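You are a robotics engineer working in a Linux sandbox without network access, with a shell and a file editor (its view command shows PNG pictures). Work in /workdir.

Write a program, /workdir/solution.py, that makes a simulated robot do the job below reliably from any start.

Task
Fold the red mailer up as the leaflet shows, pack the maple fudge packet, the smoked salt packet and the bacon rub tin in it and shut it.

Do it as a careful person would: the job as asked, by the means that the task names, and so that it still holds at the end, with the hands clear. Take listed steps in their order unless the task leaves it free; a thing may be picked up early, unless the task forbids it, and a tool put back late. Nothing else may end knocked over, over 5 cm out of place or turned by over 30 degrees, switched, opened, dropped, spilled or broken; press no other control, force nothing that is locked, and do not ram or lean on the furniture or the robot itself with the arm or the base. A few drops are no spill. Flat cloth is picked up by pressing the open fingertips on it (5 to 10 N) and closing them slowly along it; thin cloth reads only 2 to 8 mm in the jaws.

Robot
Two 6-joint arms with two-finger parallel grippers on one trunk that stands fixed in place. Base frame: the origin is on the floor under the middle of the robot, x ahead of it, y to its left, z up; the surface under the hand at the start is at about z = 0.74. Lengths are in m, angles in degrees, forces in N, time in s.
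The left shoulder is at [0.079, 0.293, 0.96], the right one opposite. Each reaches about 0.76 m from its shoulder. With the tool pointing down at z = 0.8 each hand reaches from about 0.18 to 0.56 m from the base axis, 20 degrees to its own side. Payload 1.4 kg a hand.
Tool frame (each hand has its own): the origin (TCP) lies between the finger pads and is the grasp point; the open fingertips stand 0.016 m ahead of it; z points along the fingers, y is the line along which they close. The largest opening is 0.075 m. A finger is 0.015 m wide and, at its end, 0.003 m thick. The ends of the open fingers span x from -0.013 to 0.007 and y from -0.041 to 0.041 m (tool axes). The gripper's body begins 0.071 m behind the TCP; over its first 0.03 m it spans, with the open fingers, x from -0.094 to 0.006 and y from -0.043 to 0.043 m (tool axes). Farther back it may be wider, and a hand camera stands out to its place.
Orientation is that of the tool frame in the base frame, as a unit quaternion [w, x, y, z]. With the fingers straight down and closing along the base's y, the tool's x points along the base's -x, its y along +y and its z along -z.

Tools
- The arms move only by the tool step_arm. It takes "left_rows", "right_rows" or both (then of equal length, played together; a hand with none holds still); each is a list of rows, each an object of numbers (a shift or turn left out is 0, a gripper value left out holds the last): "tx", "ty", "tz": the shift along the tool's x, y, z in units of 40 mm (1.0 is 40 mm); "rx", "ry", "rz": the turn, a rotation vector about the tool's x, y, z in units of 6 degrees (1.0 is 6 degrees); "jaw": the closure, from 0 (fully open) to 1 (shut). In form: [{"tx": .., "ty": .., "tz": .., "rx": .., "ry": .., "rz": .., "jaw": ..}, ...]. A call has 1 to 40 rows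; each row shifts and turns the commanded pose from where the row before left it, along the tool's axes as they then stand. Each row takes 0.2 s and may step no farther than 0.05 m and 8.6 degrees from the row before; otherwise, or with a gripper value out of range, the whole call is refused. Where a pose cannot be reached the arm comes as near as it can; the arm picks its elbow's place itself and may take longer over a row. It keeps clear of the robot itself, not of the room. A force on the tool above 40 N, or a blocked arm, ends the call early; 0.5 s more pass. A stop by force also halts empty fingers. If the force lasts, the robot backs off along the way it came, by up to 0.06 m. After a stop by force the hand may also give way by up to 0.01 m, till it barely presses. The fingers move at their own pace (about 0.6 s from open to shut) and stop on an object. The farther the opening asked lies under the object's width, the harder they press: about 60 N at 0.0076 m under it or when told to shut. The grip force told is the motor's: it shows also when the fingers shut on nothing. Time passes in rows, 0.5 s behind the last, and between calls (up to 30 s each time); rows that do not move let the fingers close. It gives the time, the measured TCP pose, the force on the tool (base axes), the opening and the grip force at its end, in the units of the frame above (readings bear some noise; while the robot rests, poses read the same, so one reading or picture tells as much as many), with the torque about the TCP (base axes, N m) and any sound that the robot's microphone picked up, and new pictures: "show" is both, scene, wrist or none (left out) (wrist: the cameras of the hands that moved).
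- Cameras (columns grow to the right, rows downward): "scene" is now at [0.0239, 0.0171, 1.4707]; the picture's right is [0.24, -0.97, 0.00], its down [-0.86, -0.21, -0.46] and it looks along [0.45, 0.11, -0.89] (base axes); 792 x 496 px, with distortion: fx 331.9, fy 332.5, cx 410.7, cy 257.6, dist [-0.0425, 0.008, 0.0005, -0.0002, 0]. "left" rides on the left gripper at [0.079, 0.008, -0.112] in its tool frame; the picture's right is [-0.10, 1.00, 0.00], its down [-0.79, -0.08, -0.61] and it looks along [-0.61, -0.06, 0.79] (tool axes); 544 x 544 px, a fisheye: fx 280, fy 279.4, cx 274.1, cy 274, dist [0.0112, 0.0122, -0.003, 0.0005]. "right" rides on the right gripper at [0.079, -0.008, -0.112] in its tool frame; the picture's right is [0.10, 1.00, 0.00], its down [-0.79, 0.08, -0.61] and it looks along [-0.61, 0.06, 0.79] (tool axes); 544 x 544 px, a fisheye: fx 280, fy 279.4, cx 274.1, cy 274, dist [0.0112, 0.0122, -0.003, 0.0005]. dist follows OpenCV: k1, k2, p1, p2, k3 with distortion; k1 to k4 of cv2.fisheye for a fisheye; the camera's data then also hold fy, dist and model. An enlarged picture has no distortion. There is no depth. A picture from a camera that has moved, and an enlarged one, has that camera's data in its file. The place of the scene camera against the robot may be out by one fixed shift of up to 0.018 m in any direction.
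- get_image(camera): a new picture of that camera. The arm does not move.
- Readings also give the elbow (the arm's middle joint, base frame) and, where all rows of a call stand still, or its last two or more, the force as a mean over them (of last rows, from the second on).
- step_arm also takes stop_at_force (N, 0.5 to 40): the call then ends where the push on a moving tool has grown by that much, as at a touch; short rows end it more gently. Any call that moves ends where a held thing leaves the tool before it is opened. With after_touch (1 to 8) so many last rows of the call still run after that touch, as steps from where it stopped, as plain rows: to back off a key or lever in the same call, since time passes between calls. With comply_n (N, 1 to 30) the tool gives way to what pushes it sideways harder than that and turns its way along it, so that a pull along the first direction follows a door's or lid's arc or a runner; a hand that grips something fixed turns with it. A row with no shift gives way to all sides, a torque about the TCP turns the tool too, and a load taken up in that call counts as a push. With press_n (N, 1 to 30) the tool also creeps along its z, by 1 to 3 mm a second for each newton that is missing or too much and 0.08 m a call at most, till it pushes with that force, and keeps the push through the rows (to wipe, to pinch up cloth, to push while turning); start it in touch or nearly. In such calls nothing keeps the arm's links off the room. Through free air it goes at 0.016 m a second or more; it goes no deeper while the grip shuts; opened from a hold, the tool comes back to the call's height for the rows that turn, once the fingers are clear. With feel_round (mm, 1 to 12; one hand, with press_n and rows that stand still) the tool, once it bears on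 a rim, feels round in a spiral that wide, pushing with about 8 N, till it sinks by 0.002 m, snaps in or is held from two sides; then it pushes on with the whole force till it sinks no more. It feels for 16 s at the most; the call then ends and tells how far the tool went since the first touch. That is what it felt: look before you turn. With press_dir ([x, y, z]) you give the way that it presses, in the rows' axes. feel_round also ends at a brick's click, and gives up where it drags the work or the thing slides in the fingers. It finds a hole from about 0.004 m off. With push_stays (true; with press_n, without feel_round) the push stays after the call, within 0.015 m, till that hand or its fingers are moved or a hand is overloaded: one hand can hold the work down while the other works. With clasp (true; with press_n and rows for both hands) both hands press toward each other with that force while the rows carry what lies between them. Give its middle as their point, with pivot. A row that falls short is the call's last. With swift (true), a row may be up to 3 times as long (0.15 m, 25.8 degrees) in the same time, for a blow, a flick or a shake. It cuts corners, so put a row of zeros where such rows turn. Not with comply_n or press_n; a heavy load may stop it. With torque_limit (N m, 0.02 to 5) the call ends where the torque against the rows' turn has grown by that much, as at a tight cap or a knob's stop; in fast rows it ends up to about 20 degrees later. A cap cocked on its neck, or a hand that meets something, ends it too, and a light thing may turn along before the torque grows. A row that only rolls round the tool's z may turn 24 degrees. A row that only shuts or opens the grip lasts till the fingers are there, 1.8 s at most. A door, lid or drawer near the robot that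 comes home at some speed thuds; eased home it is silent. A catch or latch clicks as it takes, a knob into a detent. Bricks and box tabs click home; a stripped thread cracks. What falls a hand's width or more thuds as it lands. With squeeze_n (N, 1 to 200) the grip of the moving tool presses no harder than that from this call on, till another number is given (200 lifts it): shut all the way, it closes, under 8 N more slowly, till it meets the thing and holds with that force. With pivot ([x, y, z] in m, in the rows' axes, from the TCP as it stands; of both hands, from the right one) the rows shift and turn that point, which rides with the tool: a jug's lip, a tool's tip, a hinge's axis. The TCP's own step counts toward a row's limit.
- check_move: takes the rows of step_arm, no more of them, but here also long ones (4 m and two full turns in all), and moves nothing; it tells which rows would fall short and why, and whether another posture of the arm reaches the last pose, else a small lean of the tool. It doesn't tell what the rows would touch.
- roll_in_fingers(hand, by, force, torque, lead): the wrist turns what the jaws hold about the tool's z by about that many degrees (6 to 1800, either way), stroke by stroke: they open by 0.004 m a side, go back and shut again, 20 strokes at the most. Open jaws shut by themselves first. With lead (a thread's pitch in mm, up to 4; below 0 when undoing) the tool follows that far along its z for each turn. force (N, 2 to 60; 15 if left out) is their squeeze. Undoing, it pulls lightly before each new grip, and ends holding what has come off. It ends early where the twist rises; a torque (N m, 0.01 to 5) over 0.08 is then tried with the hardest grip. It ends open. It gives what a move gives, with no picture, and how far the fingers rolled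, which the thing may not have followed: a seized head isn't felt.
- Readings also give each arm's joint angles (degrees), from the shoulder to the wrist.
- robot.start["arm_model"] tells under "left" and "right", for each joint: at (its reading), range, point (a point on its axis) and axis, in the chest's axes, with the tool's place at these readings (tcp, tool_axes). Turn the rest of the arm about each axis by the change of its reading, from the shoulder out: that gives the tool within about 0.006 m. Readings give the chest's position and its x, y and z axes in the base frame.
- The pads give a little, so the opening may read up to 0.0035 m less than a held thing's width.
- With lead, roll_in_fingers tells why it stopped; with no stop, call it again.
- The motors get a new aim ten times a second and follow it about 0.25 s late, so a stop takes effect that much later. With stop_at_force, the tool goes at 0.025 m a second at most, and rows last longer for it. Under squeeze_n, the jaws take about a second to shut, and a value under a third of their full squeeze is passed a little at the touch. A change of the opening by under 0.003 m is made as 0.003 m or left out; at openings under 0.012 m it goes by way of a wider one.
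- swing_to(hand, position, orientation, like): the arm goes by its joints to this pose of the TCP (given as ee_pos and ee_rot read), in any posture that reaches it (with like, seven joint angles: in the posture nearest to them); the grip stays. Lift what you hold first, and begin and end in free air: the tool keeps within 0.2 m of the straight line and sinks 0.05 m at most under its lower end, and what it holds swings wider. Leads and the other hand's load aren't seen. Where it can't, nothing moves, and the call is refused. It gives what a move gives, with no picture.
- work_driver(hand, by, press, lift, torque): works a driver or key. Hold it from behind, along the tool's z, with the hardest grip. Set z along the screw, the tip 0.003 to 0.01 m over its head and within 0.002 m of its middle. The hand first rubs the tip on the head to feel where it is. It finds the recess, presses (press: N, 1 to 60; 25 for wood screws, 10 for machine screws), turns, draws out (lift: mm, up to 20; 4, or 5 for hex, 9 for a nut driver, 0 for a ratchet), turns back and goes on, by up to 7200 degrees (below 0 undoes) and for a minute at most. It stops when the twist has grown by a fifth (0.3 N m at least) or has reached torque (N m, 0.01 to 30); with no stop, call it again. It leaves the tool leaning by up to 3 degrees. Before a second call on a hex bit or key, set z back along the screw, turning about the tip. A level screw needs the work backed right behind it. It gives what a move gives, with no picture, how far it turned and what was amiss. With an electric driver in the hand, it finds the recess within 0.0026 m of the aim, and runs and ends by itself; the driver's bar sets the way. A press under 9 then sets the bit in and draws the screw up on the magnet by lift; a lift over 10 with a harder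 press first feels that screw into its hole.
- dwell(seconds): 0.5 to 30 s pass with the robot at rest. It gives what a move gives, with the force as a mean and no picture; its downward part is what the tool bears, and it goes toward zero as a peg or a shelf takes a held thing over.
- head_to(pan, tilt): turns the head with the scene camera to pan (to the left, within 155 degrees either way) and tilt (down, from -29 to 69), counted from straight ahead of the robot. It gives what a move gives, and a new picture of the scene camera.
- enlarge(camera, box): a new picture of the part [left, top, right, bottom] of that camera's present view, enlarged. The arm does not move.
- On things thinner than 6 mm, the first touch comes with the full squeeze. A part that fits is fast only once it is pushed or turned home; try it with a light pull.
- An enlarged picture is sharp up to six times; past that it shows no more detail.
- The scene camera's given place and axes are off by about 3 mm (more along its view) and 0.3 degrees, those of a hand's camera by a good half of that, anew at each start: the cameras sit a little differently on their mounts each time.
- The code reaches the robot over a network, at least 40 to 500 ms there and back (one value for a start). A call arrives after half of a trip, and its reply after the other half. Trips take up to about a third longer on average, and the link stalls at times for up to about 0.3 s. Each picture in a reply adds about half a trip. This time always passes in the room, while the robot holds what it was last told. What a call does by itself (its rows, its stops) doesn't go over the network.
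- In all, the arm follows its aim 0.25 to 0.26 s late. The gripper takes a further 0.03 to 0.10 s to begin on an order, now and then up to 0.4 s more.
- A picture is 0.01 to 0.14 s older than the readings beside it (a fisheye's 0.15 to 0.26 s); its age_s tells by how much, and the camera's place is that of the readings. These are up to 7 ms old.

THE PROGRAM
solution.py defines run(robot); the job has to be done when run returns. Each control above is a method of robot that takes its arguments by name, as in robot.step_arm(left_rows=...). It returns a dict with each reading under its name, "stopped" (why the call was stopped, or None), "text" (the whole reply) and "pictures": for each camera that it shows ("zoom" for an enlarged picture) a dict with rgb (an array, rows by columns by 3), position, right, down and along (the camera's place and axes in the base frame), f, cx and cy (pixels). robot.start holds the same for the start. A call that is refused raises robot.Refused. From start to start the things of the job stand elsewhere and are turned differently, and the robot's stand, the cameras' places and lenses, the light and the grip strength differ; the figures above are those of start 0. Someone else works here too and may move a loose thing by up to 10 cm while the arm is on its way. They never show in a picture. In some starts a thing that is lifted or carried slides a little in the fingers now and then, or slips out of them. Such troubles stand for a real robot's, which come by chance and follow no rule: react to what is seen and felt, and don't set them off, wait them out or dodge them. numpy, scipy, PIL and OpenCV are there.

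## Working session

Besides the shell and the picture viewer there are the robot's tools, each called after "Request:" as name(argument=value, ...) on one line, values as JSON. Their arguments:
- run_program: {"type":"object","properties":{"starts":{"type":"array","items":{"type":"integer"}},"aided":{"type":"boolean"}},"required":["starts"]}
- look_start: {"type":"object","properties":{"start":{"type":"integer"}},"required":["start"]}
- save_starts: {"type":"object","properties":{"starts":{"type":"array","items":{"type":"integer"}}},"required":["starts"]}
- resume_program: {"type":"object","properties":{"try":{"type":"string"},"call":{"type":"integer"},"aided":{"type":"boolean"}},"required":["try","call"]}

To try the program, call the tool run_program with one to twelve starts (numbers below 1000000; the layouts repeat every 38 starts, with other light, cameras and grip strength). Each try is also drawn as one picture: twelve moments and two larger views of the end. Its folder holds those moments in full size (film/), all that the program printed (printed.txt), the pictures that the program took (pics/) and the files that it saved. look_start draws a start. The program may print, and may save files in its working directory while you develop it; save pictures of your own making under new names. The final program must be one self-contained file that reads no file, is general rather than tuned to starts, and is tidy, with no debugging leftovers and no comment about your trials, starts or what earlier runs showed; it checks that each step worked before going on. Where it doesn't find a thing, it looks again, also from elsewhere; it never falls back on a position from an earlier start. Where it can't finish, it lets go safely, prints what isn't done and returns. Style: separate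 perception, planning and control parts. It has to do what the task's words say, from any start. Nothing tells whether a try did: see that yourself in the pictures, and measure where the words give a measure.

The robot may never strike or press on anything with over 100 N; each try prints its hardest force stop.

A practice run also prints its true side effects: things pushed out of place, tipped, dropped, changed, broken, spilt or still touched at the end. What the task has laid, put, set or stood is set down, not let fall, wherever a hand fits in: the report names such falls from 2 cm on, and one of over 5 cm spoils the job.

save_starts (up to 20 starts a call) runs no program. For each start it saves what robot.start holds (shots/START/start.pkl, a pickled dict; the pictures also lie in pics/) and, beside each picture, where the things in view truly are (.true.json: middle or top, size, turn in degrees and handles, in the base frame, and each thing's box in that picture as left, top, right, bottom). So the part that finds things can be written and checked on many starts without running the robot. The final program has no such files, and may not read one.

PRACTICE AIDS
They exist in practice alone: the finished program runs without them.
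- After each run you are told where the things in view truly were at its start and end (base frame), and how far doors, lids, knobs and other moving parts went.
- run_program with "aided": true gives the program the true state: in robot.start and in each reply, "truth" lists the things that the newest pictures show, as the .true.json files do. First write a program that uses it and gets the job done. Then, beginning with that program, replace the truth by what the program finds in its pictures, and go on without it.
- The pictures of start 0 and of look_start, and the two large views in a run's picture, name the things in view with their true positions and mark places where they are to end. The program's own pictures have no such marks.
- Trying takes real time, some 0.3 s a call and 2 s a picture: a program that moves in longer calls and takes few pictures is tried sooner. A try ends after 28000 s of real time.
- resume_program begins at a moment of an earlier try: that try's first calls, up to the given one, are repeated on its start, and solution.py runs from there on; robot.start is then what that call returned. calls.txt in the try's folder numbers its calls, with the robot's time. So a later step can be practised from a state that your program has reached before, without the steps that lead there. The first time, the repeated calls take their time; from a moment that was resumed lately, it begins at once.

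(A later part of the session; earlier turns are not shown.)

```bash
cd /workdir/dev; sed -n 290,376p src/60_job.py; cat src/40_paths.py
```

```text
    def bring_to_place(self, grip):
        """See to it that the mailer stands at its place, with room around it."""
        goal = self.box_place()
        self.hands.let_go()
        self.sight.measure()
        twist = self.tracker.place.twist_to(goal)
        if norm(twist[:3]) > 22 or np.degrees(norm(twist[3:])) > 6:
            self.shift_mailer(goal, grip)
        else:
            self.make_room(goal)

    def hold_for(self, side, down=10):
        """Hold the mailer by its front wall with the other hand, while this side is worked on."""
        grip = self.HOLDING_GRIPS[-side]
        if self.hands.grip != grip:
            self.bring_to_place(grip)
        self.hands.pinch(grip, down)

    def hold_down(self, side):
        """Hold the mailer by the top of a rolled wall, which leaves the lid's way free."""
        hands = self.hands
        if hands.holder != side or hands.grip or norm(hands.lag(side)) > 15:
            if self.angle("lid") < 12:
                self.bring_to_place(self.HOLDING_GRIPS[side])
            hands.hold_down(side)

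    def swing_ear(self, side, wall):
        hands, name = self.hands, part(side, f"{wall} ear")
        self.hold_for(side)
        flat = wall == "back" and self.angle(name) < 40
        stances, last = EAR_STANCES["back, flat" if flat else wall], 102 if flat else 156

        def way(angle):
            return ear_way(side, wall, stances, self.tracker.angles, angle)

        def clear_of_ear(angle):
            return slack(way(angle), -12 * unit(way(angle).force), 0)

        aside, first = side * 45 * X if wall == "back" else side * 15 * X + 50 * Z, self.angle(name)
        hands.come_to(side, slack(clear_of_ear(first), aside + 30 * Z))
        hands.move(side, [slack(clear_of_ear(first), aside), clear_of_ear(first)]
                   + [way(angle) for angle in steps(first, last, 10)], step=10, rest=2)
        self.body.wait(3)
        rest = 0.58 * last
        hands.move(side, [slack(way(angle)) for angle in steps(last, rest - 15, 20)], step=16, rest=0)
        hands.withdraw(side, side * 45 * X + 10 * Z, side * 15 * X + 50 * Z)
        self.tracker.expect_angle(name, rest, 8)
        self.tracker.expect_angle("back wall", self.angle("back wall"), 5)

    def fold_ears(self, side):
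        for wall in ("back", "front"):
            name = part(side, f"{wall} ear")
            self.achieve(f"turn the {name} in", lambda: self.measured(name) > 80, lambda: self.swing_ear(side, wall), 5)
        self.hands.stand_by(side)

    def straighten_lid(self, side):
        """Pinch the lid with its wing, right the back wall and lean the lid back."""
        hands = self.hands
        self.hold_for(side)
        stages = {0: (self.angle("back wall"), self.angle("lid")), 1: (97, 1.7 * np.clip(self.angle("lid"), -10, 0) - 20)}

        def angles(share):
            return dict(zip(("back wall", "lid"), between(stages, share)))

        hands.come_to(side, lid_pinch(side, "lid", angles(0), 60, 110))
        hands.move(side, [lid_pinch(side, "lid", angles(0))], step=16)
        hands.move(side, [lid_pinch(side, "lid", angles(0), 0)], rest=3)
        hands.check_pinch(side, "lid")
        self.note("lid pinched")  #dev
        hands.move(side, [bending_way(side, "lid", angles(share), -share) for share in steps(0, 1, 0.2)], rest=2)
        self.note("lid bent")  #dev
        self.body.wait(3)
        hands.move(side, [bending_way(side, "lid", angles(0.8), -0.4), lid_pinch(side, "lid", angles(0.55)),
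                          lid_pinch(side, "lid", angles(0.55), 50)], rest=1)
        hands.move(side, [lid_pinch(side, "lid", angles(0.55), back=110)], step=20, rest=0)
        for name, angle in (("back wall", 88), ("lid", -7), (part(side, "lid wing"), 3)):
            self.tracker.expect_angle(name, angle, 4)
        hands.stand_by(side)

    def lid_clears(self, side):
        """Whether the back wall is upright, and the lid's wing out of the way of this side's walls."""
        wing = part(side, "lid wing")
        self.sight.measure("back wall", "lid", wing)
        corners = fold(self.tracker.angles)[wing](PANELS[wing].outline)
        return self.angle("back wall") > 81 and corners[np.abs(corners[:, 0]) > 120, 1].min() > 56

# ==========================================================================================
# Planning: paths of the hands in the mailer's frame
# ==========================================================================================

def stance(side, inward, forward, camera):
    """Axes of a hand that comes from one side and points down, leaning inward and toward the lid.

    The bearing of its camera is counted from straight outward toward the lid.
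    """
    z = unit(vec(-side * tan(inward), tan(forward), -1))
    x = vec(side * cos(camera), sin(camera), 0)
    x = unit(x - Z * (x @ z) / z[2])
    return np.stack([x, cross(z, x), z], 1)


def finger_edges():
    """Points on the long edges of one finger, whose inner face lies at y = 0."""
    back = np.arange(0, 60.1, 0.5)
    slant, thickness = np.interp(back, [0, 27, 60], [-5.5, -28, -56]), np.interp(back, [0, 27, 60], [3, 7, 19])
    return np.vstack([np.c_[x + 0 * back, y + 0 * back, -back] for x in (6.5, slant) for y in (0, thickness)])


FINGER = finger_edges()
SHUT_FINGERS = np.vstack([FINGER, FINGER * [1, -1, 1]])


def one_finger(R, toward, width):
    """The edges of that finger of an open hand which lies toward a direction, and its end."""
    flip = vec(1, np.sign(R[:, 1] @ toward), 1)
    return (FINGER + width / 2 * Y) * flip, width / 2 * Y * flip


def standing_on(point, R):
    """The pose in which the lowest corner of the fingers' ends touches the height of a point."""
    return Pose(point - Z * (SHUT_FINGERS @ R[2]).min(), R)


def push(name, angles, spot, R, sense=1, finger=(SHUT_FINGERS, np.zeros(3)), crease=None, effort=1.0):
    """The way in which a fingertip bears on a spot of a panel and bends a crease.

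    With sense 1 the finger is on the panel's outer face and folds it up, with -1 on its inner face.
    """
    motions, (edges, end) = fold(angles), finger
    motion, crease = motions[name], crease or name
    spot = vec(*spot, CARD / 2)
    local = (edges - end) @ R.T @ motion.R + spot
    depth = (sense * (local[inside_outline(local, PANELS[name].outline), 2] - CARD / 2)).max() + CARD / 2
    normal = sense * motion.R[:, 2]
    lever = (spot - PANELS[crease].hinge) @ PANELS[crease].outward
    return Way(Pose(motion(spot) - depth * normal - R @ end, R), normal * effort * PANELS[crease].torque / lever)


def slack(way, shift=(0, 0, 0), width=None):
    """The same way without its force, and shifted."""
    return Way(way.pose.shifted(np.asarray(shift, float)), width=way.width if width is None else width)


class FrontGrip:
    """Ways of a hand that closes across the front wall, at some x and with some lean along it."""

    DEPTH, LEAST_HOLD, HINGE = 62.5, 22.0, PANELS["front wall"].hinge

    def __init__(self, side, x, lean, camera, height=33.0):
        self.side, self.x, self.height, self.R = side, x, height, stance(camera, lean, 0, 0)
        self.corner = -(FINGER[:, [0, 2]] @ self.R[2, [0, 2]]).min()

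    def bite(self, roll, span=OPEN, down=0.0, forward=0.0, lift=0.0, width=None):
        """One fingertip bears on the bottom; the other, `span` from it, lifts the wall by its edge."""
        rolled = turn(-X, roll - 2)
        tip, half = vec(self.x, -51.5, CARD + self.corner), rolled @ Y * span / 2
        near, far = vec(0, forward, -down), rolled @ Z * lift
        return Way(Pose(tip - half, rolled @ self.R), near + far, width, cross(half, near - far))

    def climb(self, first, roll, down):
        """The fingers close on the slanting wall and right it, one sliding up its inner face."""
        held, rolled, ways = self.DEPTH * sin(first), turn(-X, roll), []
        for width in steps(self.DEPTH * cos(first), np.sqrt(max(self.LEAST_HOLD ** 2 - held ** 2, 0)), 5):
            angle = np.degrees(np.arctan2(held, width))
            offset = vec(self.x, width / 2 - self.DEPTH * cos(angle), self.DEPTH * sin(angle) + 1 + self.corner - held)
            ways.append(Way(Pose(self.HINGE + rolled @ offset, rolled @ self.R), -down * Z, max(width - 2, 0),
                            cross(rolled @ Y * width / 2, -down * Z) - X * PANELS["front wall"].torque))
        return ways

    def pinch(self, angle, down=0.0, width=None, height=None):
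        """The fingers lie along the wall, their ends at the grip's height on it or at another."""
        rolled = turn(-X, angle - 90)
        torque = -X * PANELS["front wall"].torque * (angle > 95)
        return Way(Pose(self.HINGE + rolled @ vec(self.x, 0, height or self.height), rolled @ self.R), -down * Z, width, torque)


def front_grips():
    return [FrontGrip(*option) for option in itertools.product((LEFT, RIGHT), (-70, -32, 32, 70), (0, 15, 30), (-1, 1))]


class Fingertip:
    """Ways of a hand whose shut fingers stand on a point and come from some heading."""

    def __init__(self, side, heading, lean, camera):
        self.side, self.R = side, turn(Z, heading) @ stance(RIGHT, lean, 0, camera)

    def way(self, point, force=(0, 0, 0)):
        return Way(standing_on(point, self.R), force, 0)


def fingertips():
    return [Fingertip(*option) for option in itertools.product((LEFT, RIGHT), range(0, 360, 30), (10, 35, 58), (-90, 90))]


class Grasp:
    """Ways of a hand that holds an item, in the item's frame. Its camera lies toward the heading."""

    def __init__(self, side, heading, lean, offset=0.0):
        self.side, self.heading = side, heading
        self.pose = Pose.flat(0, 0, heading) @ standing_on(vec(offset, 0, 3), stance(RIGHT, lean, 0, 0))

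    def way(self, height=0.0, width=None, force=(0, 0, 0)):
        return Way(self.pose.shifted(height * Z), force, width)


# Where the items go in the mailer, in the order of packing.
SLOTS = {FUDGE: vec(-54, 4, CARD), TIN: vec(51, -5, CARD), SALT: vec(-4, 2, CARD)}


def headings(item):
    return range(0, 360, 30 if item.round else 180)


def packing_grasps(item):
    """Grasps that lean enough to pass between the front wall and the upright lid."""
    return [Grasp(side, heading, 26, SLOTS[item][1] + 7) for side in (LEFT, RIGHT) for heading in headings(item)]


def packing_place(item, grasp, spot):
    """How an item is let down on a spot: beside a wall it leans a little, so that the fingers clear that."""
    tilt = -13 * spot[0] / 54
    return Pose(spot + item.width / 2 * abs(sin(tilt)) * Z, turn(Y, tilt) @ turn(Z, -90 - grasp.heading))


# How a hand stands while it swings an ear. The lid's wing hangs over a back ear, so that this
# takes two strokes: one from behind the wing and one from in front of it.
EAR_STANCES = {
    "front": {30: (30, 0, 0), 90: (30, 9, 0), 130: (30, 9, 0), 160: (30, 4, 0)},
    "back, flat": {0: (56, 0, -90)},
    "back": {40: (42, 30, 30), 70: (42, 22, 22), 125: (38, 25, 15), 160: (35, 30, 20)},
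}


def ear_way(side, wall, stances, angles, angle):
    """The shut fingers swing an ear inward. A back ear is pushed low down, to spare its wall."""
    name, y = part(side, f"{wall} ear"), -92 if wall == "front" else np.interp(angle, [100, 140], [75, 69])
    return push(name, {**angles, name: angle}, (side * 135, y), stance(side, *between(stances, angle)), effort=0.65)


def outer_wall_way(side, angle):
    """The shut fingers lift a side's three panels by their far end."""
    x, *lean = between({10: (216, 52, 0), 45: (205, 52, 10), 90: (195, 35, 20)}, angle)
    crease = part(side, "outer wall")
    return push(part(side, "inner wall"), {crease: angle}, (side * x, -8), stance(side, *lean, -90), crease=crease)


def roll_way(side, outer, roll, effort=1.0):
    """One finger of the open hand rolls the inner wall over, while the other backs the outer wall."""
    inward, width, reach = between({0: (30, 40, 32), 60: (28, 60, 37), 90: (22, 68, 42), 115: (18, 58, 45),
                                    140: (12, 46, 48), 165: (5, 30, 54), 180: (2, 22, 55)}, roll)
    R = stance(side, inward, 27, -90)
    angles = {part(side, "outer wall"): outer, part(side, "wall top"): roll / 2, part(side, "inner wall"): roll / 2}
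    way = push(part(side, "inner wall"), angles, (side * (168 + reach), -8), R, finger=one_finger(R, -side * X, width), effort=effort)
    backing = np.clip((roll - 90) / 30, 0, 1) * way.force[0] * X
    return Way(way.pose, way.force - backing, width)


def righting_way(side, outer, effort, reach=132):
    """The outer finger of the open hand rights a side that has sprung open; the other passes over it."""
    R, name = stance(side, 18 + 0.9 * (90 - outer), 27, -90), part(side, "outer wall")
    way = push(name, {name: outer}, (side * reach, -8), R, finger=one_finger(R, side * X, OPEN), effort=effort)
    return Way(way.pose, way.force, OPEN)


def squeezing_way(side, width, height=25.0, down=0.0, twist=0.0):
    """The fingers lie on the two faces of a rolled wall."""
    return Way(standing_on(vec(side * 95, -4, height), stance(side, 0, 27 + twist, -90)), -down * Z, width)


def seating_way(side, y, down):
    """The ends of the shut fingers lie across the top of a rolled wall."""
    return Way(standing_on(vec(side * 93, y, 68), stance(side, 0, 15, 0)), -down * Z, 0)


def wall_top_way(side):
    """The shut fingers stand on the top of a rolled wall."""
    R = stance(side, 38, 8, -90)
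    heights = SHUT_FINGERS @ R[2]
    corner = SHUT_FINGERS[heights < heights.min() + 0.3].mean(0)
    return Way(Pose(vec(side * 95, -2, 66) - R @ corner, R), -18 * Z, 0)


def wing_way(side, angles, angle):
    """The shut fingers swing a wing of the upright lid inward."""
    name = part(side, "lid wing")
    lean = between({0: (55, 5, -35), 75: (48, 12, -10), 120: (38, 24, 5), 160: (32, 38, 0)}, angle)
    angles = {**angles, name: angle, "lid": angles["lid"] + 5 * cos(angle)}
    return push(name, angles, (side * 120, 161), stance(side, *lean), effort=np.interp(angle, [90, 140], [1, 0.55]))


def lid_pinch(side, name, angles, width=None, back=0.0):
    """The fingers lie on the two faces of the lid or the tuck flap, coming slantwise from one side."""
    x, y, lean = {"lid": (62, 185, 55), "tuck flap": (60, 252, 64)}[name]
    along, across = -vec(side * sin(lean), cos(lean), 0), -side * Z
    flat = Pose(vec(side * x, y, CARD / 2) - back * along, np.stack([cross(across, along), across, along], 1))
    return Way(fold(angles)[name] @ flat, width=width)


def bending_way(side, name, angles, effort):
    """That pinch bends the panel's crease forward or backward, while a force spares the crease below it."""
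    pose, panel = lid_pinch(side, name, angles).pose, PANELS[name]
    force = 1.1 * effort * panel.torque / norm(panel.hinge - PANELS[panel.parent].hinge) * Y
    crease = fold(angles)[name](panel.hinge) + pose.p[0] * X
    return Way(pose, force, None, effort * panel.torque * X + cross(crease - pose.p, force))


def tucking_way(side, at_rest, lid, tuck, reach):
    """One finger of the open hand bends the tuck flap in and draws the lid forward; the other passes behind that."""
    bent, spot, width = {"lid": lid, "tuck flap": tuck}, PANELS["tuck flap"].hinge + reach * Y, 62
    R = stance(side, *between({10: (28, 3), 20: (24, 4), 32: (20, 6), 40: (16, 7)}, lid), 0)
    way = push("tuck flap", {**at_rest, **bent}, spot[:2], R, finger=one_finger(R, -Y, width))
    motions = fold({**at_rest, **bent})
    levers = [motions["tuck flap"](spot) - motions[name](PANELS[name].hinge) for name in bent]
    torques = [PANELS[name].torque * np.clip((angle - at_rest[name]) / max(0.85 * at_rest[name], 20), -1, 1)
               for name, angle in bent.items()]
    force = np.linalg.solve([[-lever[2], lever[1]] for lever in levers], torques)
    return Way(way.pose, vec(0, 0.7, 0.6) * vec(0, *force), width)


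def corner_way(side, angles, lid, width):
    """The fingers hold the lid and the tuck flap at their corner, and so keep that bent."""
    motion = fold({**angles, "lid": lid})["lid"]
    along, inward = motion.R[:, 1], motion.R[:, 2]
    middle = motion(PANELS["tuck flap"].hinge) - 33 * along + 15 * inward
    return Way(Pose(middle, stance(side, 14, lid - 34, 0)), 3.5 * inward - 4 * along, width)


def lid_way(side, angles, lid, effort=1.0):
    """The far finger of the open hand presses the lid down."""
    R = stance(side, 12, 16, 0)
    way = push("lid", {**angles, "lid": lid}, (0, 189), R, finger=one_finger(R, Y, 68), effort=effort)
    return Way(way.pose, way.force, 68)
```

```bash
cd /workdir/dev; cat src/50_hands.py; cat tail.py; cat stages_front.py; cat bl.sh; cat build.sh final.sh
```

```text
# ==========================================================================================
# Control: what the hands can do
# ==========================================================================================

class Hands:
    """Moves the hands, by default in the mailer's frame, and holds the mailer with one of them."""

    def __init__(self, body, sight):
        self.body, self.sight, self.tracker = body, sight, sight.tracker
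        self.holder, self.grip = None, None

    def arm(self, side):
        return self.body.arms[SIDE_NAME[side]]

    def room(self, held=None):
        return Room(self.sight, self.body.arms, held)

    def move(self, side, ways, frame=None, **pace):
        frame = frame or self.tracker.place
        self.body.move(SIDE_NAME[side], [way.seen_from(frame) for way in ways], **pace)

    def lag(self, side):
        """How far a hand stays behind the end of its last way, in the mailer's frame."""
        arm = self.arm(side)
        return self.tracker.place.R.T @ (arm.goal.p - arm.pose.p)

    def check_lag(self, side, most):
        if norm(self.lag(side)) > most:
            raise Setback("the card does not give way as it should")

    def travel(self, side, way, frame=None, held=None):
        """Take a hand through free air to a way."""
        way = way.seen_from(frame or self.tracker.place)
        self.body.travel(SIDE_NAME[side], self.room(held).journey(self.arm(side), way))

    def come_to(self, side, way):
        """Take a hand to a way in free air, and there correct its place by its own camera."""
        for _ in range(3):
            before = self.tracker.place
            self.travel(side, way)
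            self.sight.look(SIDE_NAME[side])
            if norm(self.tracker.place.p - before.p) < 30:
                return

    @staticmethod
    def resting_way(side):
        """Where a hand leaves the view of the table free, in the world's frame."""
        return Way(Pose((290, -side * 400, 210), turn(Z, -90) @ stance(side, 10, 0, -60)))

    def stand_by(self, *sides):
        for side in sides:
            if norm(self.arm(side).goal.p - self.resting_way(side).pose.p) > 40:
                self.travel(side, self.resting_way(side), WORLD)

    def withdraw(self, side, *shifts, width=None, frame=None):
        """Ease off and leave along these shifts."""
        here = Way((frame or self.tracker.place).inverse() @ self.arm(side).goal)
        ways = [slack(here, width=width)] + [slack(here, shift) for shift in np.cumsum(shifts, 0)]
        self.move(side, ways, frame, step=18, rest=0)

    def back_off(self):
        """After a mishap, open both hands and draw them out along their fingers."""
        for side in sorted((LEFT, RIGHT), key=lambda side: side == self.holder):
            arm = self.arm(side)
            try:
                if norm(arm.goal.p - self.resting_way(side).pose.p) > 40:
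                    width = min(arm.width + 30, OPEN) if arm.width > 1 else None
                    self.withdraw(side, -35 * arm.goal.R[:, 2], 45 * unit(Z - arm.goal.R[:, 2]), width=width, frame=WORLD)
                    self.stand_by(side)
            except Blocked:
                continue
        self.holder = self.grip = None

    def press(self, side, spot, R, force):
        """Hold the flat card down with the fingertips."""
        touch = Way(standing_on(vec(*spot, CARD), R), width=0)
        self.come_to(side, slack(touch, 75 * Z))
        self.move(side, [slack(touch, 8 * Z), touch, Way(touch.pose, -force * Z)], step=10)
        self.tracker.tipped = False

    def drag(self, item, shift):
        """Slide an item, or without one the flat mailer, with a fingertip on its top. The shift is in the world's frame."""
        def top():
            return self.sight.items[item](Item.HEIGHT * Z) if item else self.tracker.place(BLANK_MIDDLE(CARD * Z))

        point = top()
        tip, ease = easiest(self.body.arms, fingertips(),
                            lambda tip: [tip.way(at) for at in (point, point + 45 * Z, point + shift)])
        if ease < -5:
            raise Setback("no hand reaches that far")
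        side, force = tip.side, 2.5 * unit(shift) - 5 * Z
        self.stand_by(-side)
        self.travel(side, tip.way(point + 60 * Z), WORLD)
        if item:
            self.look_at(item, side)
        else:
            self.sight.look(SIDE_NAME[side])
        point = top()
        self.move(side, [tip.way(point + 8 * Z), tip.way(point), tip.way(point, -5 * Z), tip.way(point, force),
                         tip.way(point + shift, force), tip.way(point + shift, -5 * Z)], WORLD, step=8)
        self.withdraw(side, 50 * Z, frame=WORLD)
        self.stand_by(side)

    def check_pinch(self, side, name):
        if not 1 < self.arm(side).width < 7:
            raise Setback(f"the {name} is not between the fingers")

    def pinch(self, grip, down=0.0):
        """Hold the mailer by its front wall."""
        side = grip.side
        if self.grip != grip:
            self.let_go()
            self.stand_by(-side)
            slant = -31 * cos(min(self.tracker.angles["front wall"], 90)) * Y
            self.come_to(side, slack(grip.pinch(90, height=95), slant, 72))
            self.holder, self.grip = side, grip
            self.move(side, [slack(grip.pinch(90, height=height), slant) for height in (70, grip.height)], rest=2)
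            self.move(side, [grip.pinch(90, width=0)], rest=3, squeeze_n=200)
            self.check_pinch(side, "front wall")
            self.tracker.expect_angle("front wall", 89, 2)
        if down:
            self.move(side, [grip.pinch(88, down)], rest=2)

    def hold_down(self, side):
        """Hold the mailer with the fingertips on the top of a rolled wall."""
        hold = wall_top_way(side)
        self.let_go()
        self.come_to(side, slack(hold, 35 * Z + side * 30 * X))
        self.holder = side
        self.move(side, [slack(hold, 12 * Z + side * 5 * X), slack(hold), hold], step=8, rest=2)
        print('   hold_down', self.lag(side))  #dev
        self.check_lag(side, 20)

    def let_go(self):
        """Take the hand that holds the mailer off it, and aside."""
        side = self.holder
        if self.grip:
            self.move(side, [self.grip.pinch(90), self.grip.pinch(90, width=50)], rest=1)
        if side:
            self.withdraw(side, (75 if self.grip else 50) * Z)
            self.holder = self.grip = None
            self.stand_by(side)

    def look_at(self, item, side):
        """Correct an item's place by the camera of a hand that is above it."""
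        picture = self.sight.picture(SIDE_NAME[side])
        if not (self.sight.check_item(item, picture) or self.sight.find_item(item, picture)):
            raise Setback(f"the {item.name} is not where it was")

    def pick_up(self, item, grasp):
        """Take an item off the table, after a look at it from right above."""
        sight, side = self.sight, grasp.side
        for _ in range(3):
            before = sight.items[item]
            self.travel(side, grasp.way(55, OPEN), before)
            self.look_at(item, side)
            place = sight.items[item] = item.nearest_alike(sight.items[item], before)
            if norm(place.p - before.p) < 20 and abs(wrap(place.yaw - before.yaw)) < 15:
                break
            if self.room(item).grasp_ease(grasp, place) < -2:
                raise Setback(f"the {item.name} has been moved")
        self.move(side, [grasp.way(height, min(item.width + 28, OPEN)) for height in (35, 0)], place, step=10, rest=2)
        self.move(side, [grasp.way(0, 0)], place, rest=5, squeeze_n=15)
        self.check_hold(side, item)
        self.move(side, [grasp.way(40)], place, step=10)
        self.check_hold(side, item)

    def check_hold(self, side, item):
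        if abs(self.arm(side).width + 1.5 - item.width) > 4.5:
            raise Setback(f"the {item.name} is not in the fingers")

    def set_down(self, item, grasp, place, height, play):
        """Carry the item to above a place, let it down there, and open the fingers by some play."""
        side, touch = grasp.side, grasp.way().seen_from(place)
        self.travel(side, slack(touch, height * Z), WORLD, item)
        self.check_hold(side, item)
        self.move(side, [slack(touch, 8 * Z), Way(touch.pose, -2 * Z)], WORLD, step=10, rest=2)
        self.move(side, [Way(touch.pose, width=self.arm(side).width + play)], WORLD, rest=2, squeeze_n=200)
        self.sight.items[item] = Pose((*place.p[:2], 0), turn(Z, place.yaw))
        self.withdraw(side, 30 * unit(Z - touch.pose.R[:, 2]), (height - 25) * Z, frame=WORLD)




def run(robot):
    job = Job(robot)
    steps_left = job.steps()
    try:
        while steps_left:
            job.take(*steps_left[0][1:])
            steps_left.pop(0)
    except (Failure, robot.Refused) as trouble:
        with contextlib.suppress(Failure, robot.Refused):
            job.hands.back_off()
        print(f"Stopped: {trouble}. Not done: {'; '.join(step[0] for step in steps_left)}.")
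    else:
        print("The mailer is folded, packed and shut.")
def startno(): return int(re.search(r'start(\d+)', os.path.basename(os.getcwd())).group(1))
NOTES=True
def front(J):
    J.achieve("raise the front wall", lambda: J.measured("front wall") > 42 or J.robot.clock > 230, J.raise_front_wall, 5)
STAGES=[('survey',Job.survey),('front',front)]
for d in "$@"; do echo "## $d"; sed '/=== front/q' ../runs/$d/log.txt | grep "bite\|bitten\|rolled\|STOP\|While\|Error" | sed 's/^\[[0-9]* [0-9]*s\] *//; s/bitten/B/; s/rolled [^:]*:/R/; s/ [lr]err.*//; s/lag \[[^]]*\]//; s/STOPPED.*/STOP/; s/ at\[.*//; s/bite grip/G/; s/bite /| /; s/  */ /g' | tr '\n' ' ' | sed 's/  */ /g'; echo; done
#!/bin/bash
# build.sh [RUN STAGE|- ] [STOP] : development build
cd /workdir/dev
{ cat src/*.py; cat devtail.py ${STAGEFILE:-stages.py}
if [ -n "$1" ] && [ "$1" != - ]; then if [ ${#1} = 3 ]; then echo "RESUME=('$1_start%d'%startno(),'$2')"; else echo "RESUME=('$1','$2')"; fi; grep "=== $2 " ../runs/$1*/log.txt | cut -c9- | tr '\n' ' ' >&2; else echo RESUME=None; fi; echo "STOP='$3'"; } > ../solution.py
python -m py_compile ../solution.py
#!/bin/bash
# final.sh : the finished program
cd /workdir/dev
cat src/*.py tail.py | grep -v '#dev$' | python3 -c "
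import sys,re
print(re.sub(r'\n{4,}','\n\n\n',sys.stdin.read()).rstrip())" > ../solution.py
python -m py_compile ../solution.py; python -m pyflakes ../solution.py 2>&1 | head -20; wc -l ../solution.py
```

```bash
cd /workdir/dev; cat src/20_control.py; cat src/45_room.py
```

```text
# ==========================================================================================
# Control
# ==========================================================================================

OPEN = 75.0


class Blocked(Setback):
    """The robot ended a motion early."""


class Way:
    """A point of a hand's path: its pose, its opening, and the force and torque that it is to exert."""

    def __init__(self, pose, force=(0, 0, 0), width=None, torque=(0, 0, 0)):
        self.pose, self.width = pose, width
        self.force, self.torque = np.asarray(force, float), np.asarray(torque, float)

    @property
    def load(self):
        return np.r_[self.force, self.torque]

    def seen_from(self, frame):
        """The same way, given in the frame in which `frame` places this one's."""
        return Way(frame @ self.pose, frame.R @ self.force, self.width, frame.R @ self.torque)


class Arm:
    """One arm. It turns paths into rows that allow for its soft and sticky joints."""

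    STIFFNESS = vec(80, 80, 80, 10, 10, 10) * 1000
    DEAD_BAND = np.radians([0.35, 1.5, 0.95, 0.8, 0.8, 0.8])
    LIMIT_MARGIN, MOST_BEND, MOST_LAG = np.radians(2.0), np.radians(13.5), 138.0
    STAND_CORNER = vec(164, 167)  # x and z, with the margin that the robot keeps from its stand
    FINGER_SPHERES = [(0, 1.5, -6, 8), (-4, 3, -17, 12), (-11, 4, -33, 18), (-6, 8, -55, 17), (-34, 8, -58, 22),
                      (-12, 10, -76, 21), (-42, 10, -78, 21), (-72, 10, -80, 21)]
    GRIPPER_SPHERES = [(x, y, -102, 27) for x in (-16, -44, -72) for y in (-22, 22)] + [
        (-44, 0, -135, 36), (-44, 0, -170, 36), (15, 0, -138, 15), (38, 0, -138, 15), (60, 0, -138, 15),
        (89, 0, -140, 24)]

    def __init__(self, name, start):
        self.name = name
        chest = Pose(world_point(start["chest position"]), np.array(start["chest axes"]).T)
        self.chain = Chain(start["arm_model"][name], chest)
        self.joint_offsets, self.stand = np.zeros(6), Pose()
        self.bands = np.array([self.DEAD_BAND, self.DEAD_BAND])
        self.read(start)
        self.restart()
        self.width_sent = self.width

    def read(self, reply):
        w, x, y, z = reply[f"{self.name}_ee_rot"]
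        tool = Pose(world_point(reply[f"{self.name}_ee_pos"]), Rotation.from_quat([x, y, z, w]).as_matrix())
        self.reading = tool @ Pose(Chain.FINGER_END * Z)
        joints = np.radians(reply[f"{self.name}_joint angles"])[Chain.JOINTS]
        self.q = self.chain.inverse(self.reading, joints)[0]
        self.width = reply[f"{self.name}_width"] * 1000
        self.sensed_force = np.array(reply[f"{self.name}_contact_force"], float)

    def restart(self):
        """Take the pose that is read as the one that is commanded."""
        self.aim, self.aim_q, self.goal_q = self.reading, self.q, self.q
        self.heading, self.load = np.zeros(6), np.zeros(6)

    def forward(self, q):
        """The hand's true pose at these joint readings, and its Jacobian."""
        hand, J = self.chain.forward(q + self.joint_offsets)
        return self.stand @ hand, J

    @property
    def pose(self):
        return self.forward(self.q)[0]

    @property
    def goal(self):
        return self.forward(self.goal_q)[0]

    def solve(self, pose, q=None):
        """Joint readings for a true pose, and by how much they miss it."""
        return self.chain.inverse(pose, self.chain.guess(pose) if q is None else q, self.forward, self.LIMIT_MARGIN)

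    def spheres(self, q=None, width=None, upper_arm=True):
        """Centres and radii of spheres that cover the arm and its gripper."""
        hand, points, axes = self.chain.links((self.q if q is None else q) + self.joint_offsets)
        half = (self.width if width is None else width) / 2
        gripper = [(x, side * (half + y), z, r) for side in (-1, 1) for x, y, z, r in self.FINGER_SPHERES]
        gripper = np.array(gripper + self.GRIPPER_SPHERES)
        motor = points[4] + 30 * axes[4] * np.sign((points[4] - points[5]) @ axes[4])
        centres, radii = [hand(gripper[:, :3]), motor], [gripper[:, 3], [38]]
        for joint, count, radius in ((1, 6 * upper_arm, 50), (2, 7, 44), (3, 2, 40), (4, 2, 38)):
            centres.append(np.linspace(points[joint], points[joint + 1], count))
            radii.append(np.full(count, radius))
        return self.stand(np.vstack(centres)), np.concatenate(radii)

    def bend(self, q, load):
        """How far a load at the hand bends each joint."""
        return self.chain.forward(q)[1].T @ load / self.STIFFNESS

    def strain(self, q, bend):
        """The share that this bend has of the most that the robot allows."""
        lag = self.chain.forward(q + bend)[0].p - self.chain.forward(q)[0].p
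        return max(np.abs(bend).max() / self.MOST_BEND, norm(lag) / self.MOST_LAG)

    def stand_gap(self, q, width):
        """How far the robot reckons the arm to be from its stand, and the direction away from that."""
        centres, radii = self.spheres(q - self.joint_offsets, width, upper_arm=False)
        beyond = self.stand.inverse()(centres)[:, [0, 2]] - self.STAND_CORNER
        beyond = np.maximum(beyond, np.minimum(beyond.max(1), 0)[:, None])
        gaps = np.where(beyond.max(1) > 0, np.hypot(*beyond.T), beyond.max(1)) - radii
        x, z = beyond[gaps.argmin()]
        return gaps.min(), unit(vec(x, 0, z)) if max(x, z) > 0 else X

    def ease(self, ways, least=0.0):
        """How far the ways stay from the arm's limits, in about degrees; no use going on under `least`."""
        ease, q = 30.0, None
        for way in ways:
            q, miss = self.solve(way.pose, q)
            joints, (low, high) = np.degrees(q), np.degrees(self.chain.limits).T
            ease = min(ease, (joints - low).min() - 2, (high - joints).min() - 2, (joints[2] - 22) / 2, 146 - joints[2],
                       80 - abs(joints[4] - 90), self.stand_gap(q, way.width)[0] / 2 + 3, 30 - 30 * miss)
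            if way.load.any():
                bend = self.bend(q, way.load)
                ease = min(ease, 62 - 54 * self.strain(q, bend), self.stand_gap(q + bend, way.width)[0] / 2 + 12)
            if ease < least:
                break
        return ease

    def rows_along(self, ways, step, swing):
        """For each way, the rows of a straight line to it, at most `step` mm and `swing` degrees each."""
        legs, pose, load, width = [], self.goal, self.load, self.width_sent
        for way in ways:
            twist, end_width = pose.twist_to(way.pose), width if way.width is None else way.width
            ramp = 2 if norm(load[:3]) < 1 and norm(way.force) > 9 else 1  # meet the work slowly
            count = int(max(norm(twist[:3]) / step, np.degrees(norm(twist[3:])) / swing,
                            ramp * norm(way.force - load[:3]) / 4.5, abs(end_width - width) / 25) + 0.99) or 1
            rows = []
            for share in np.arange(1, count + 1) / count:
                q = self.solve(pose.nudged(twist * share), self.goal_q)[0]
                rows += self._rows_to(q, load + (way.load - load) * share ** ramp, max(width, end_width))
                self._set_width(rows[-1], width + (end_width - width) * share, share == 1)
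            legs.append(rows)
            pose, load, width = way.pose, way.load, end_width
        return legs

    def rows_by_joints(self, ways, step, swing):
        """Rows for a journey through free air, on which the joints turn evenly."""
        rows, width = [], max(self.width_sent, ways[-1].width or 0)
        for way in ways:
            first, last = self.goal_q, self.solve(way.pose)[0]
            shift = norm(way.pose.p - self.goal.p)
            count = int(max(shift / step, np.degrees(np.abs(last - first).max()) / swing)) + 1
            for share in np.arange(1, count + 1) / count:
                rows += self._rows_to(first + (last - first) * share, way.load, width)
        if ways[-1].width is not None:
            self._set_width(rows[0], ways[-1].width, True)
        return rows

    def _set_width(self, row, width, exact):
        if abs(width - self.width_sent) > (0.01 if exact else 3.5):
            self.width_sent = width
            row["jaw"] = float(np.clip(1 - width / OPEN, 0, 1))

    def _rows_to(self, q, load, width):
        """Aim beyond q by the joints' dead bands and by what the load bends them, but clear of the stand."""
        self.heading = np.clip(self.heading + (q - self.goal_q) / np.radians(0.15), -1, 1)
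        self.goal_q, self.load = q, load
        bend = self.bend(q, load)
        aim_q = q + bend / max(self.strain(q, bend), 1) + self.heading * np.where(self.heading > 0, *self.bands)
        gap, away = self.stand_gap(aim_q, width)
        if gap < 0:
            aim_q = self.chain.inverse(self.chain.forward(aim_q)[0].shifted(-gap * away), aim_q)[0]
        self.aim_q = np.clip(aim_q, *self.chain.limits.T)
        aim = self.chain.forward(self.aim_q)[0]
        to_tool = Pose(-Chain.FINGER_END * Z)
        change = (self.aim @ to_tool).inverse() @ aim @ to_tool
        self.aim = aim
        spin = rot_log(change.R)
        count = int(max(norm(change.p) / 49, np.degrees(norm(spin)) / 8.5)) + 1
        rows = []
        for i in range(count):
            shift = rot_exp(spin * i / count).T @ change.p
            values = np.r_[shift / 40, np.degrees(spin) / 6] / count
            rows.append(dict(zip(("tx", "ty", "tz", "rx", "ry", "rz"), values.tolist())))
        return rows

    def learn_dead_bands(self):
        """At rest in free air, each joint trails its aim by its dead band."""
        trail = (self.aim_q - self.q) * self.heading
        for i in np.flatnonzero(np.abs(self.heading) == 1):
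            band = self.bands[int(self.heading[i] < 0)]
            band[i] += 0.6 * (np.clip(trail[i], 0.2 * self.DEAD_BAND[i], 2 * self.DEAD_BAND[i]) - band[i])


class Body:
    """The robot: moves the two arms together and keeps their readings."""

    def __init__(self, robot):
        self.robot = robot
        self.arms = {name: Arm(name, robot.start) for name in HANDS}
        self.clicks = 0

    def move(self, hand, ways, step=12.0, swing=5.0, rest=1, **options):
        """Lead a hand in straight lines along its ways, then rest for some rows.

        Card that gives way between the fingers makes the robot stop as for a lost hold. The hand then goes on.
        """
        for _ in range(5):
            legs = self.arms[hand].rows_along(ways, step, swing)
            played = self._play(hand, sum(legs, []) + [{}] * rest, **options)
            if played is None:
                return
            ways = ways[min(np.searchsorted(np.cumsum([len(leg) for leg in legs]), played), len(ways) - 1):]
        raise Blocked("the card does not follow the fingers")

    def travel(self, hand, ways):
        """Take a hand through free air along its ways."""
        if self._play(hand, self.arms[hand].rows_by_joints(ways, 35.0, 7.0) + [{}] * 2) is not None:
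            raise Blocked("something went out of the fingers")
        self.arms[hand].learn_dead_bands()

    def wait(self, seconds):
        self._note(self.robot.dwell(seconds=seconds))

    def _play(self, hand, rows, **options):
        """Play rows. If the robot stops them for a lost hold, tell how many it has played."""
        for first in range(0, len(rows), 40):
            reply = self.robot.step_arm(**{f"{hand}_rows": rows[first:first + 40]}, **options)
            self._note(reply)
            if reply["stopped"]:
                self._restart(hand)
                lost = re.search(r"row (\d+).*left the tool", reply["stopped"])
                if lost:
                    return first + int(lost[1])
                raise Blocked(reply["stopped"])
            if f"{hand} hand out of reach" in reply["text"]:
                self._command_anew(hand, reply)
                raise Blocked(f"the {hand} hand fell short")
        return None

    def _command_anew(self, hand, reply):
        """Where a hand fell short, the robot has changed its command: set that to the pose that is read."""
        self.arms[hand].restart()
        with contextlib.suppress(self.robot.Refused):
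            self._note(self.robot.swing_to(hand=hand, position=reply[f"{hand}_ee_pos"],
                                           orientation=reply[f"{hand}_ee_rot"], like=reply[f"{hand}_joint angles"]))

    def _restart(self, hand):
        """A stop leaves both arms slack where they are. If the other was holding, it takes up its load again."""
        arm, other = sorted(self.arms.values(), key=lambda arm: arm.name != hand)
        holds = [Way(pose, other.load[:3], None, other.load[3:]) for pose in (other.pose, other.goal)]
        arm.restart()
        other.restart()
        arm.width_sent = arm.width
        if holds[0].load.any():
            self.move(other.name, holds)

    def _note(self, reply):
        self.clicks += sum(line.count("click") for line in reply["text"].splitlines() if line.startswith("heard"))
        for arm in self.arms.values():
            arm.read(reply)




# ==========================================================================================
# Planning: grips, places and journeys in the room
# ==========================================================================================

BLANK = np.vstack([points for points, _, _ in EDGE_SAMPLES.values()])
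BLANK_MIDDLE = Pose(60 * Y)
FRONT_CORNERS = np.array([(-148, -60, 0), (148, -60, 0)])


def rectangle(left, right, near, far):
    return np.array([(left, near, 0), (right, near, 0), (right, far, 0), (left, far, 0)], float)


def panel_cloud(outline, spacing=12.0):
    """Points all over a panel."""
    points = np.array(list(itertools.product(*(steps(low, high, spacing) for low, high in
                                               zip(outline.min(0) + 1e-3, outline.max(0) - 1e-3)))))
    return points[inside_outline(points, outline)]


PANEL_CLOUDS = {name: panel_cloud(panel.outline) for name, panel in PANELS.items()}

# The table space that the mailer and the hands need while it lies flat, and once its walls stand.
FLAT_ZONE = [convex(BLANK), rectangle(0, 215, 130, 240)]
BOX_ZONE = [rectangle(-285, 285, -70, 110), rectangle(-150, 150, -125, 0)]


def easiest(arms, options, ways_of):
    """The option whose ways lie farthest from the limits of the arm on its side, and that ease."""
    best, most = None, -np.inf
    for option in options:
        ease = arms[SIDE_NAME[option.side]].ease(ways_of(option), most)
        if ease > most:
            best, most = option, ease
    return best, most


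def biting_grip(arms, place, grips):
    """The easiest of these grips for raising the front wall of a blank at this place, and its ease."""
    def ways_of(grip):
        ways = [grip.pinch(118, 6, 0, 35), grip.bite(0, OPEN, 21, 7, width=OPEN), grip.bite(0, OPEN, 21, width=OPEN),
                grip.bite(28, 66, 21, 2, 5.5, 66), grip.pinch(90, 0, OPEN, 90)]
        return [way.seen_from(place) for way in ways]

    return easiest(arms, grips, ways_of)


def working_place(table, yaw, zone):
    """The place in front of the robot where the table bears the mailer and leaves the zone free."""
    borne = np.vstack([rectangle(-80, 80, -40, 40), rectangle(-215, 215, -8, 10)])
    rim = np.vstack([np.linspace(polygon, np.roll(polygon, 1, 0), 12).reshape(-1, 3) for polygon in zone])

    def cost(place):
        lack = max(20 - table.room(place(rim)).min(), 0) + np.maximum(12 - table.support(place(borne)), 0).mean()
        return 10 * lack + abs(place.p[0] - 400) + 2 * abs(place.p[1])

    return min((Pose.flat(x, y, yaw) for x in range(310, 431, 5) for y in range(-60, 61, 20)), key=cost)


def route(table, first, last):
    """Places of the mailer from one to another, on a way that gives room to what stands on the table."""
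    twist = (first @ BLANK_MIDDLE).twist_to(last @ BLANK_MIDDLE)
    shares = np.linspace(0, 1, int(max(norm(twist[:3]) / 30, np.degrees(norm(twist[3:])) / 9)) + 2)

    def room(place):
        return min(table.room(place(BLANK)).min(), place(FRONT_CORNERS)[:, 0].min() - Arm.STAND_CORNER[0])

    def places(bow):
        return [(first @ BLANK_MIDDLE).nudged(twist * share).shifted(bow * min(1, 4 * share, 4 - 4 * share))
                @ BLANK_MIDDLE.inverse() for share in shares]

    def cost(bow):
        lack = max(max(wanted - room(place), 50 - table.support(place(BLANK_MIDDLE.p)), 0) for place in places(bow))
        return 20 * lack + norm(bow)

    wanted = min(20, room(first) + 8, room(last) + 8)
    return places(min((vec(x, y, 0) for x in range(-100, 61, 20) for y in (-60, 0, 60)), key=cost))


def farthest_carry(arms, places, favourite):
    """The grip on the front wall that takes the mailer farthest along these places, and those it gets to."""
    for count in range(len(places), 1, -1):
        def ways_of(grip):
            return [grip.pinch(90, width=2).seen_from(place) for place in places[:count]] + [
                grip.pinch(90, width=OPEN, height=90).seen_from(place) for place in (places[0], places[count - 1])]

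        for grips in ([favourite], front_grips()):
            grip, ease = easiest(arms, grips, ways_of)
            if ease > (2 if count > 2 else -3):
                return grip, places[:count]
    raise Setback("no hand reaches the front wall")


def swept(tracker, places):
    """The polygons that the mailer covers at these places."""
    return [panel(PANELS[name].outline) for place in places for name, panel in tracker.panel_places(place=place).items()]


class Room:
    """What the arms have to keep clear of, as it is seen now."""

    MARGIN, THINGS_HEIGHT = 25.0, 300.0

    def __init__(self, sight, arms, held=None):
        self.arms, self.held = arms, held
        clouds = [place(PANEL_CLOUDS[name]) for name, place in sight.tracker.panel_places().items()]
        clouds += [place(item.outline + Item.HEIGHT * Z) for item, place in sight.items.items() if item is not held]
        foot = BENCH.points[cv2.morphologyEx(sight.table.things, cv2.MORPH_GRADIENT, disc(1)) > 0][::8]
        clouds += [foot + height * Z for height in steps(0, self.THINGS_HEIGHT, 25)]
        self.points = cKDTree(np.vstack(clouds))

    def clearance(self, arm, q, width):
        """How far an arm in this posture is from everything else."""
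        centres, radii = arm.spheres(q, width)
        if self.held:
            centres = np.vstack([centres, arm.forward(q)[0](np.outer([-22, 0, 22], X) - 8 * Z)])
            radii = np.r_[radii, 22, 22, 22]
        other_centres, other_radii = next(other for other in self.arms.values() if other is not arm).spheres()
        other = (np.linalg.norm(centres[:, None] - other_centres, axis=2) - other_radii).min(1)
        return float((np.minimum.reduce([self.points.query(centres)[0], centres[:, 2], other]) - radii).min())

    def journey(self, arm, way):
        """Ways through free air that end in this one: straight there if that is clear, else around."""
        width = max(arm.width, way.width or 0)
        first, last = arm.goal_q, arm.solve(way.pose)[0]
        ends = [self.clearance(arm, q, width) for q in (first, last)]

        def lack(stops):
            legs = list(zip([first] + stops, stops + [last]))
            path = np.vstack([np.linspace(a, b, int(np.degrees(np.abs(b - a).max()) / 3) + 2) for a, b in legs])
            gone = np.degrees([np.abs(path - q).max(1) for q in (first, last)])
            wanted = np.minimum(self.MARGIN, (np.array(ends)[:, None] - 2 + 0.5 * gone).min(0))
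            return max(needed - self.clearance(arm, q, width) for q, needed in zip(path, wanted))

        def aside(pose, shift):
            return arm.solve(pose.shifted(shift))[0]

        outward, best = np.sign(arm.chain.points[0][1]) * Y, (lack([]), [])
        for size, direction in itertools.product((50, 100, 160), (Z, unit(Z - X), unit(Z + outward), outward, -X)):
            if best[0] <= 0:
                break
            leave, arrive = aside(arm.goal, size * direction), aside(way.pose, size * direction)
            for stops in ([arrive], [leave], [leave, arrive]):
                best = min(best, (lack(stops), stops), key=lambda option: max(option[0], 0))
        if best[1] or best[0] > 0: print('   journey', arm.name, len(best[1]), round(best[0]), np.round(ends))  #dev
        return [Way(arm.forward(q)[0]) for q in best[1]] + [way]

    def grasp_ease(self, grasp, place, least=0.0):
        """How easily a hand takes an item at a place in this grasp, or sets it down there."""
        arm, ways = self.arms[SIDE_NAME[grasp.side]], [grasp.way(height, 66).seen_from(place) for height in (0, 55)]
        ease = arm.ease(ways, least)
        if ease < least:
            return ease
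        for way in ways:
            centres, radii = arm.spheres(arm.solve(way.pose)[0], way.width)
            ease = min(ease, 2 * (self.points.query(centres)[0] - radii).min() + 16)
        return ease


def parking_spots(sight, item, zone, side):
    """Points of the table outside the zone where an item may be left, the best ones for a hand first."""
    spots = BENCH.points[::3, ::3].reshape(-1, 3)
    gaps = [BENCH.distances(BENCH.mask(zone))[BENCH.cells(spots)] - item.length / 2 - 28,
            sight.table.support(spots) - 42, sight.table.room(spots) - 120]
    gaps += [np.linalg.norm(spots - place.p, axis=1) - 100 for other, place in sight.items.items() if other is not item]
    lack = np.maximum(-np.min(gaps, 0), 0)
    order = np.argsort(8 * lack + np.linalg.norm(spots - vec(430, -side * 350, 0), axis=1))
    return spots[order[lack[order] < lack.min() + 10]]


def parking(room, sight, item, zone):
    """A grasp for an item and a place outside the zone from where it can be packed later, if there is one."""
    here = sight.items[item]
    grasps = [Grasp(side, heading, lean) for side in (LEFT, RIGHT) for heading in headings(item)
              for lean in (20, 0, -20, 35, 44)]
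    eases = {grasp: room.grasp_ease(grasp, here) for grasp in grasps}
    grasps.sort(key=lambda grasp: -min(eases[grasp], 12))
    for least, side in itertools.product((8, 1), (LEFT, RIGHT) if here.p[1] > 0 else (RIGHT, LEFT)):
        own = [grasp for grasp in grasps if grasp.side == side and eases[grasp] >= least][:4]
        for spot, grasp, heading in itertools.product(parking_spots(sight, item, zone, side)[:120:6], own,
                                                      (180, 155, 205, 130, 230, 90, 270)):
            place = Pose.flat(*spot[:2], heading - grasp.heading)
            if room.grasp_ease(grasp, place, least) >= least and any(
                    room.grasp_ease(later, place, least) >= least for later in packing_grasps(item)):
                return grasp, place
    return None
```

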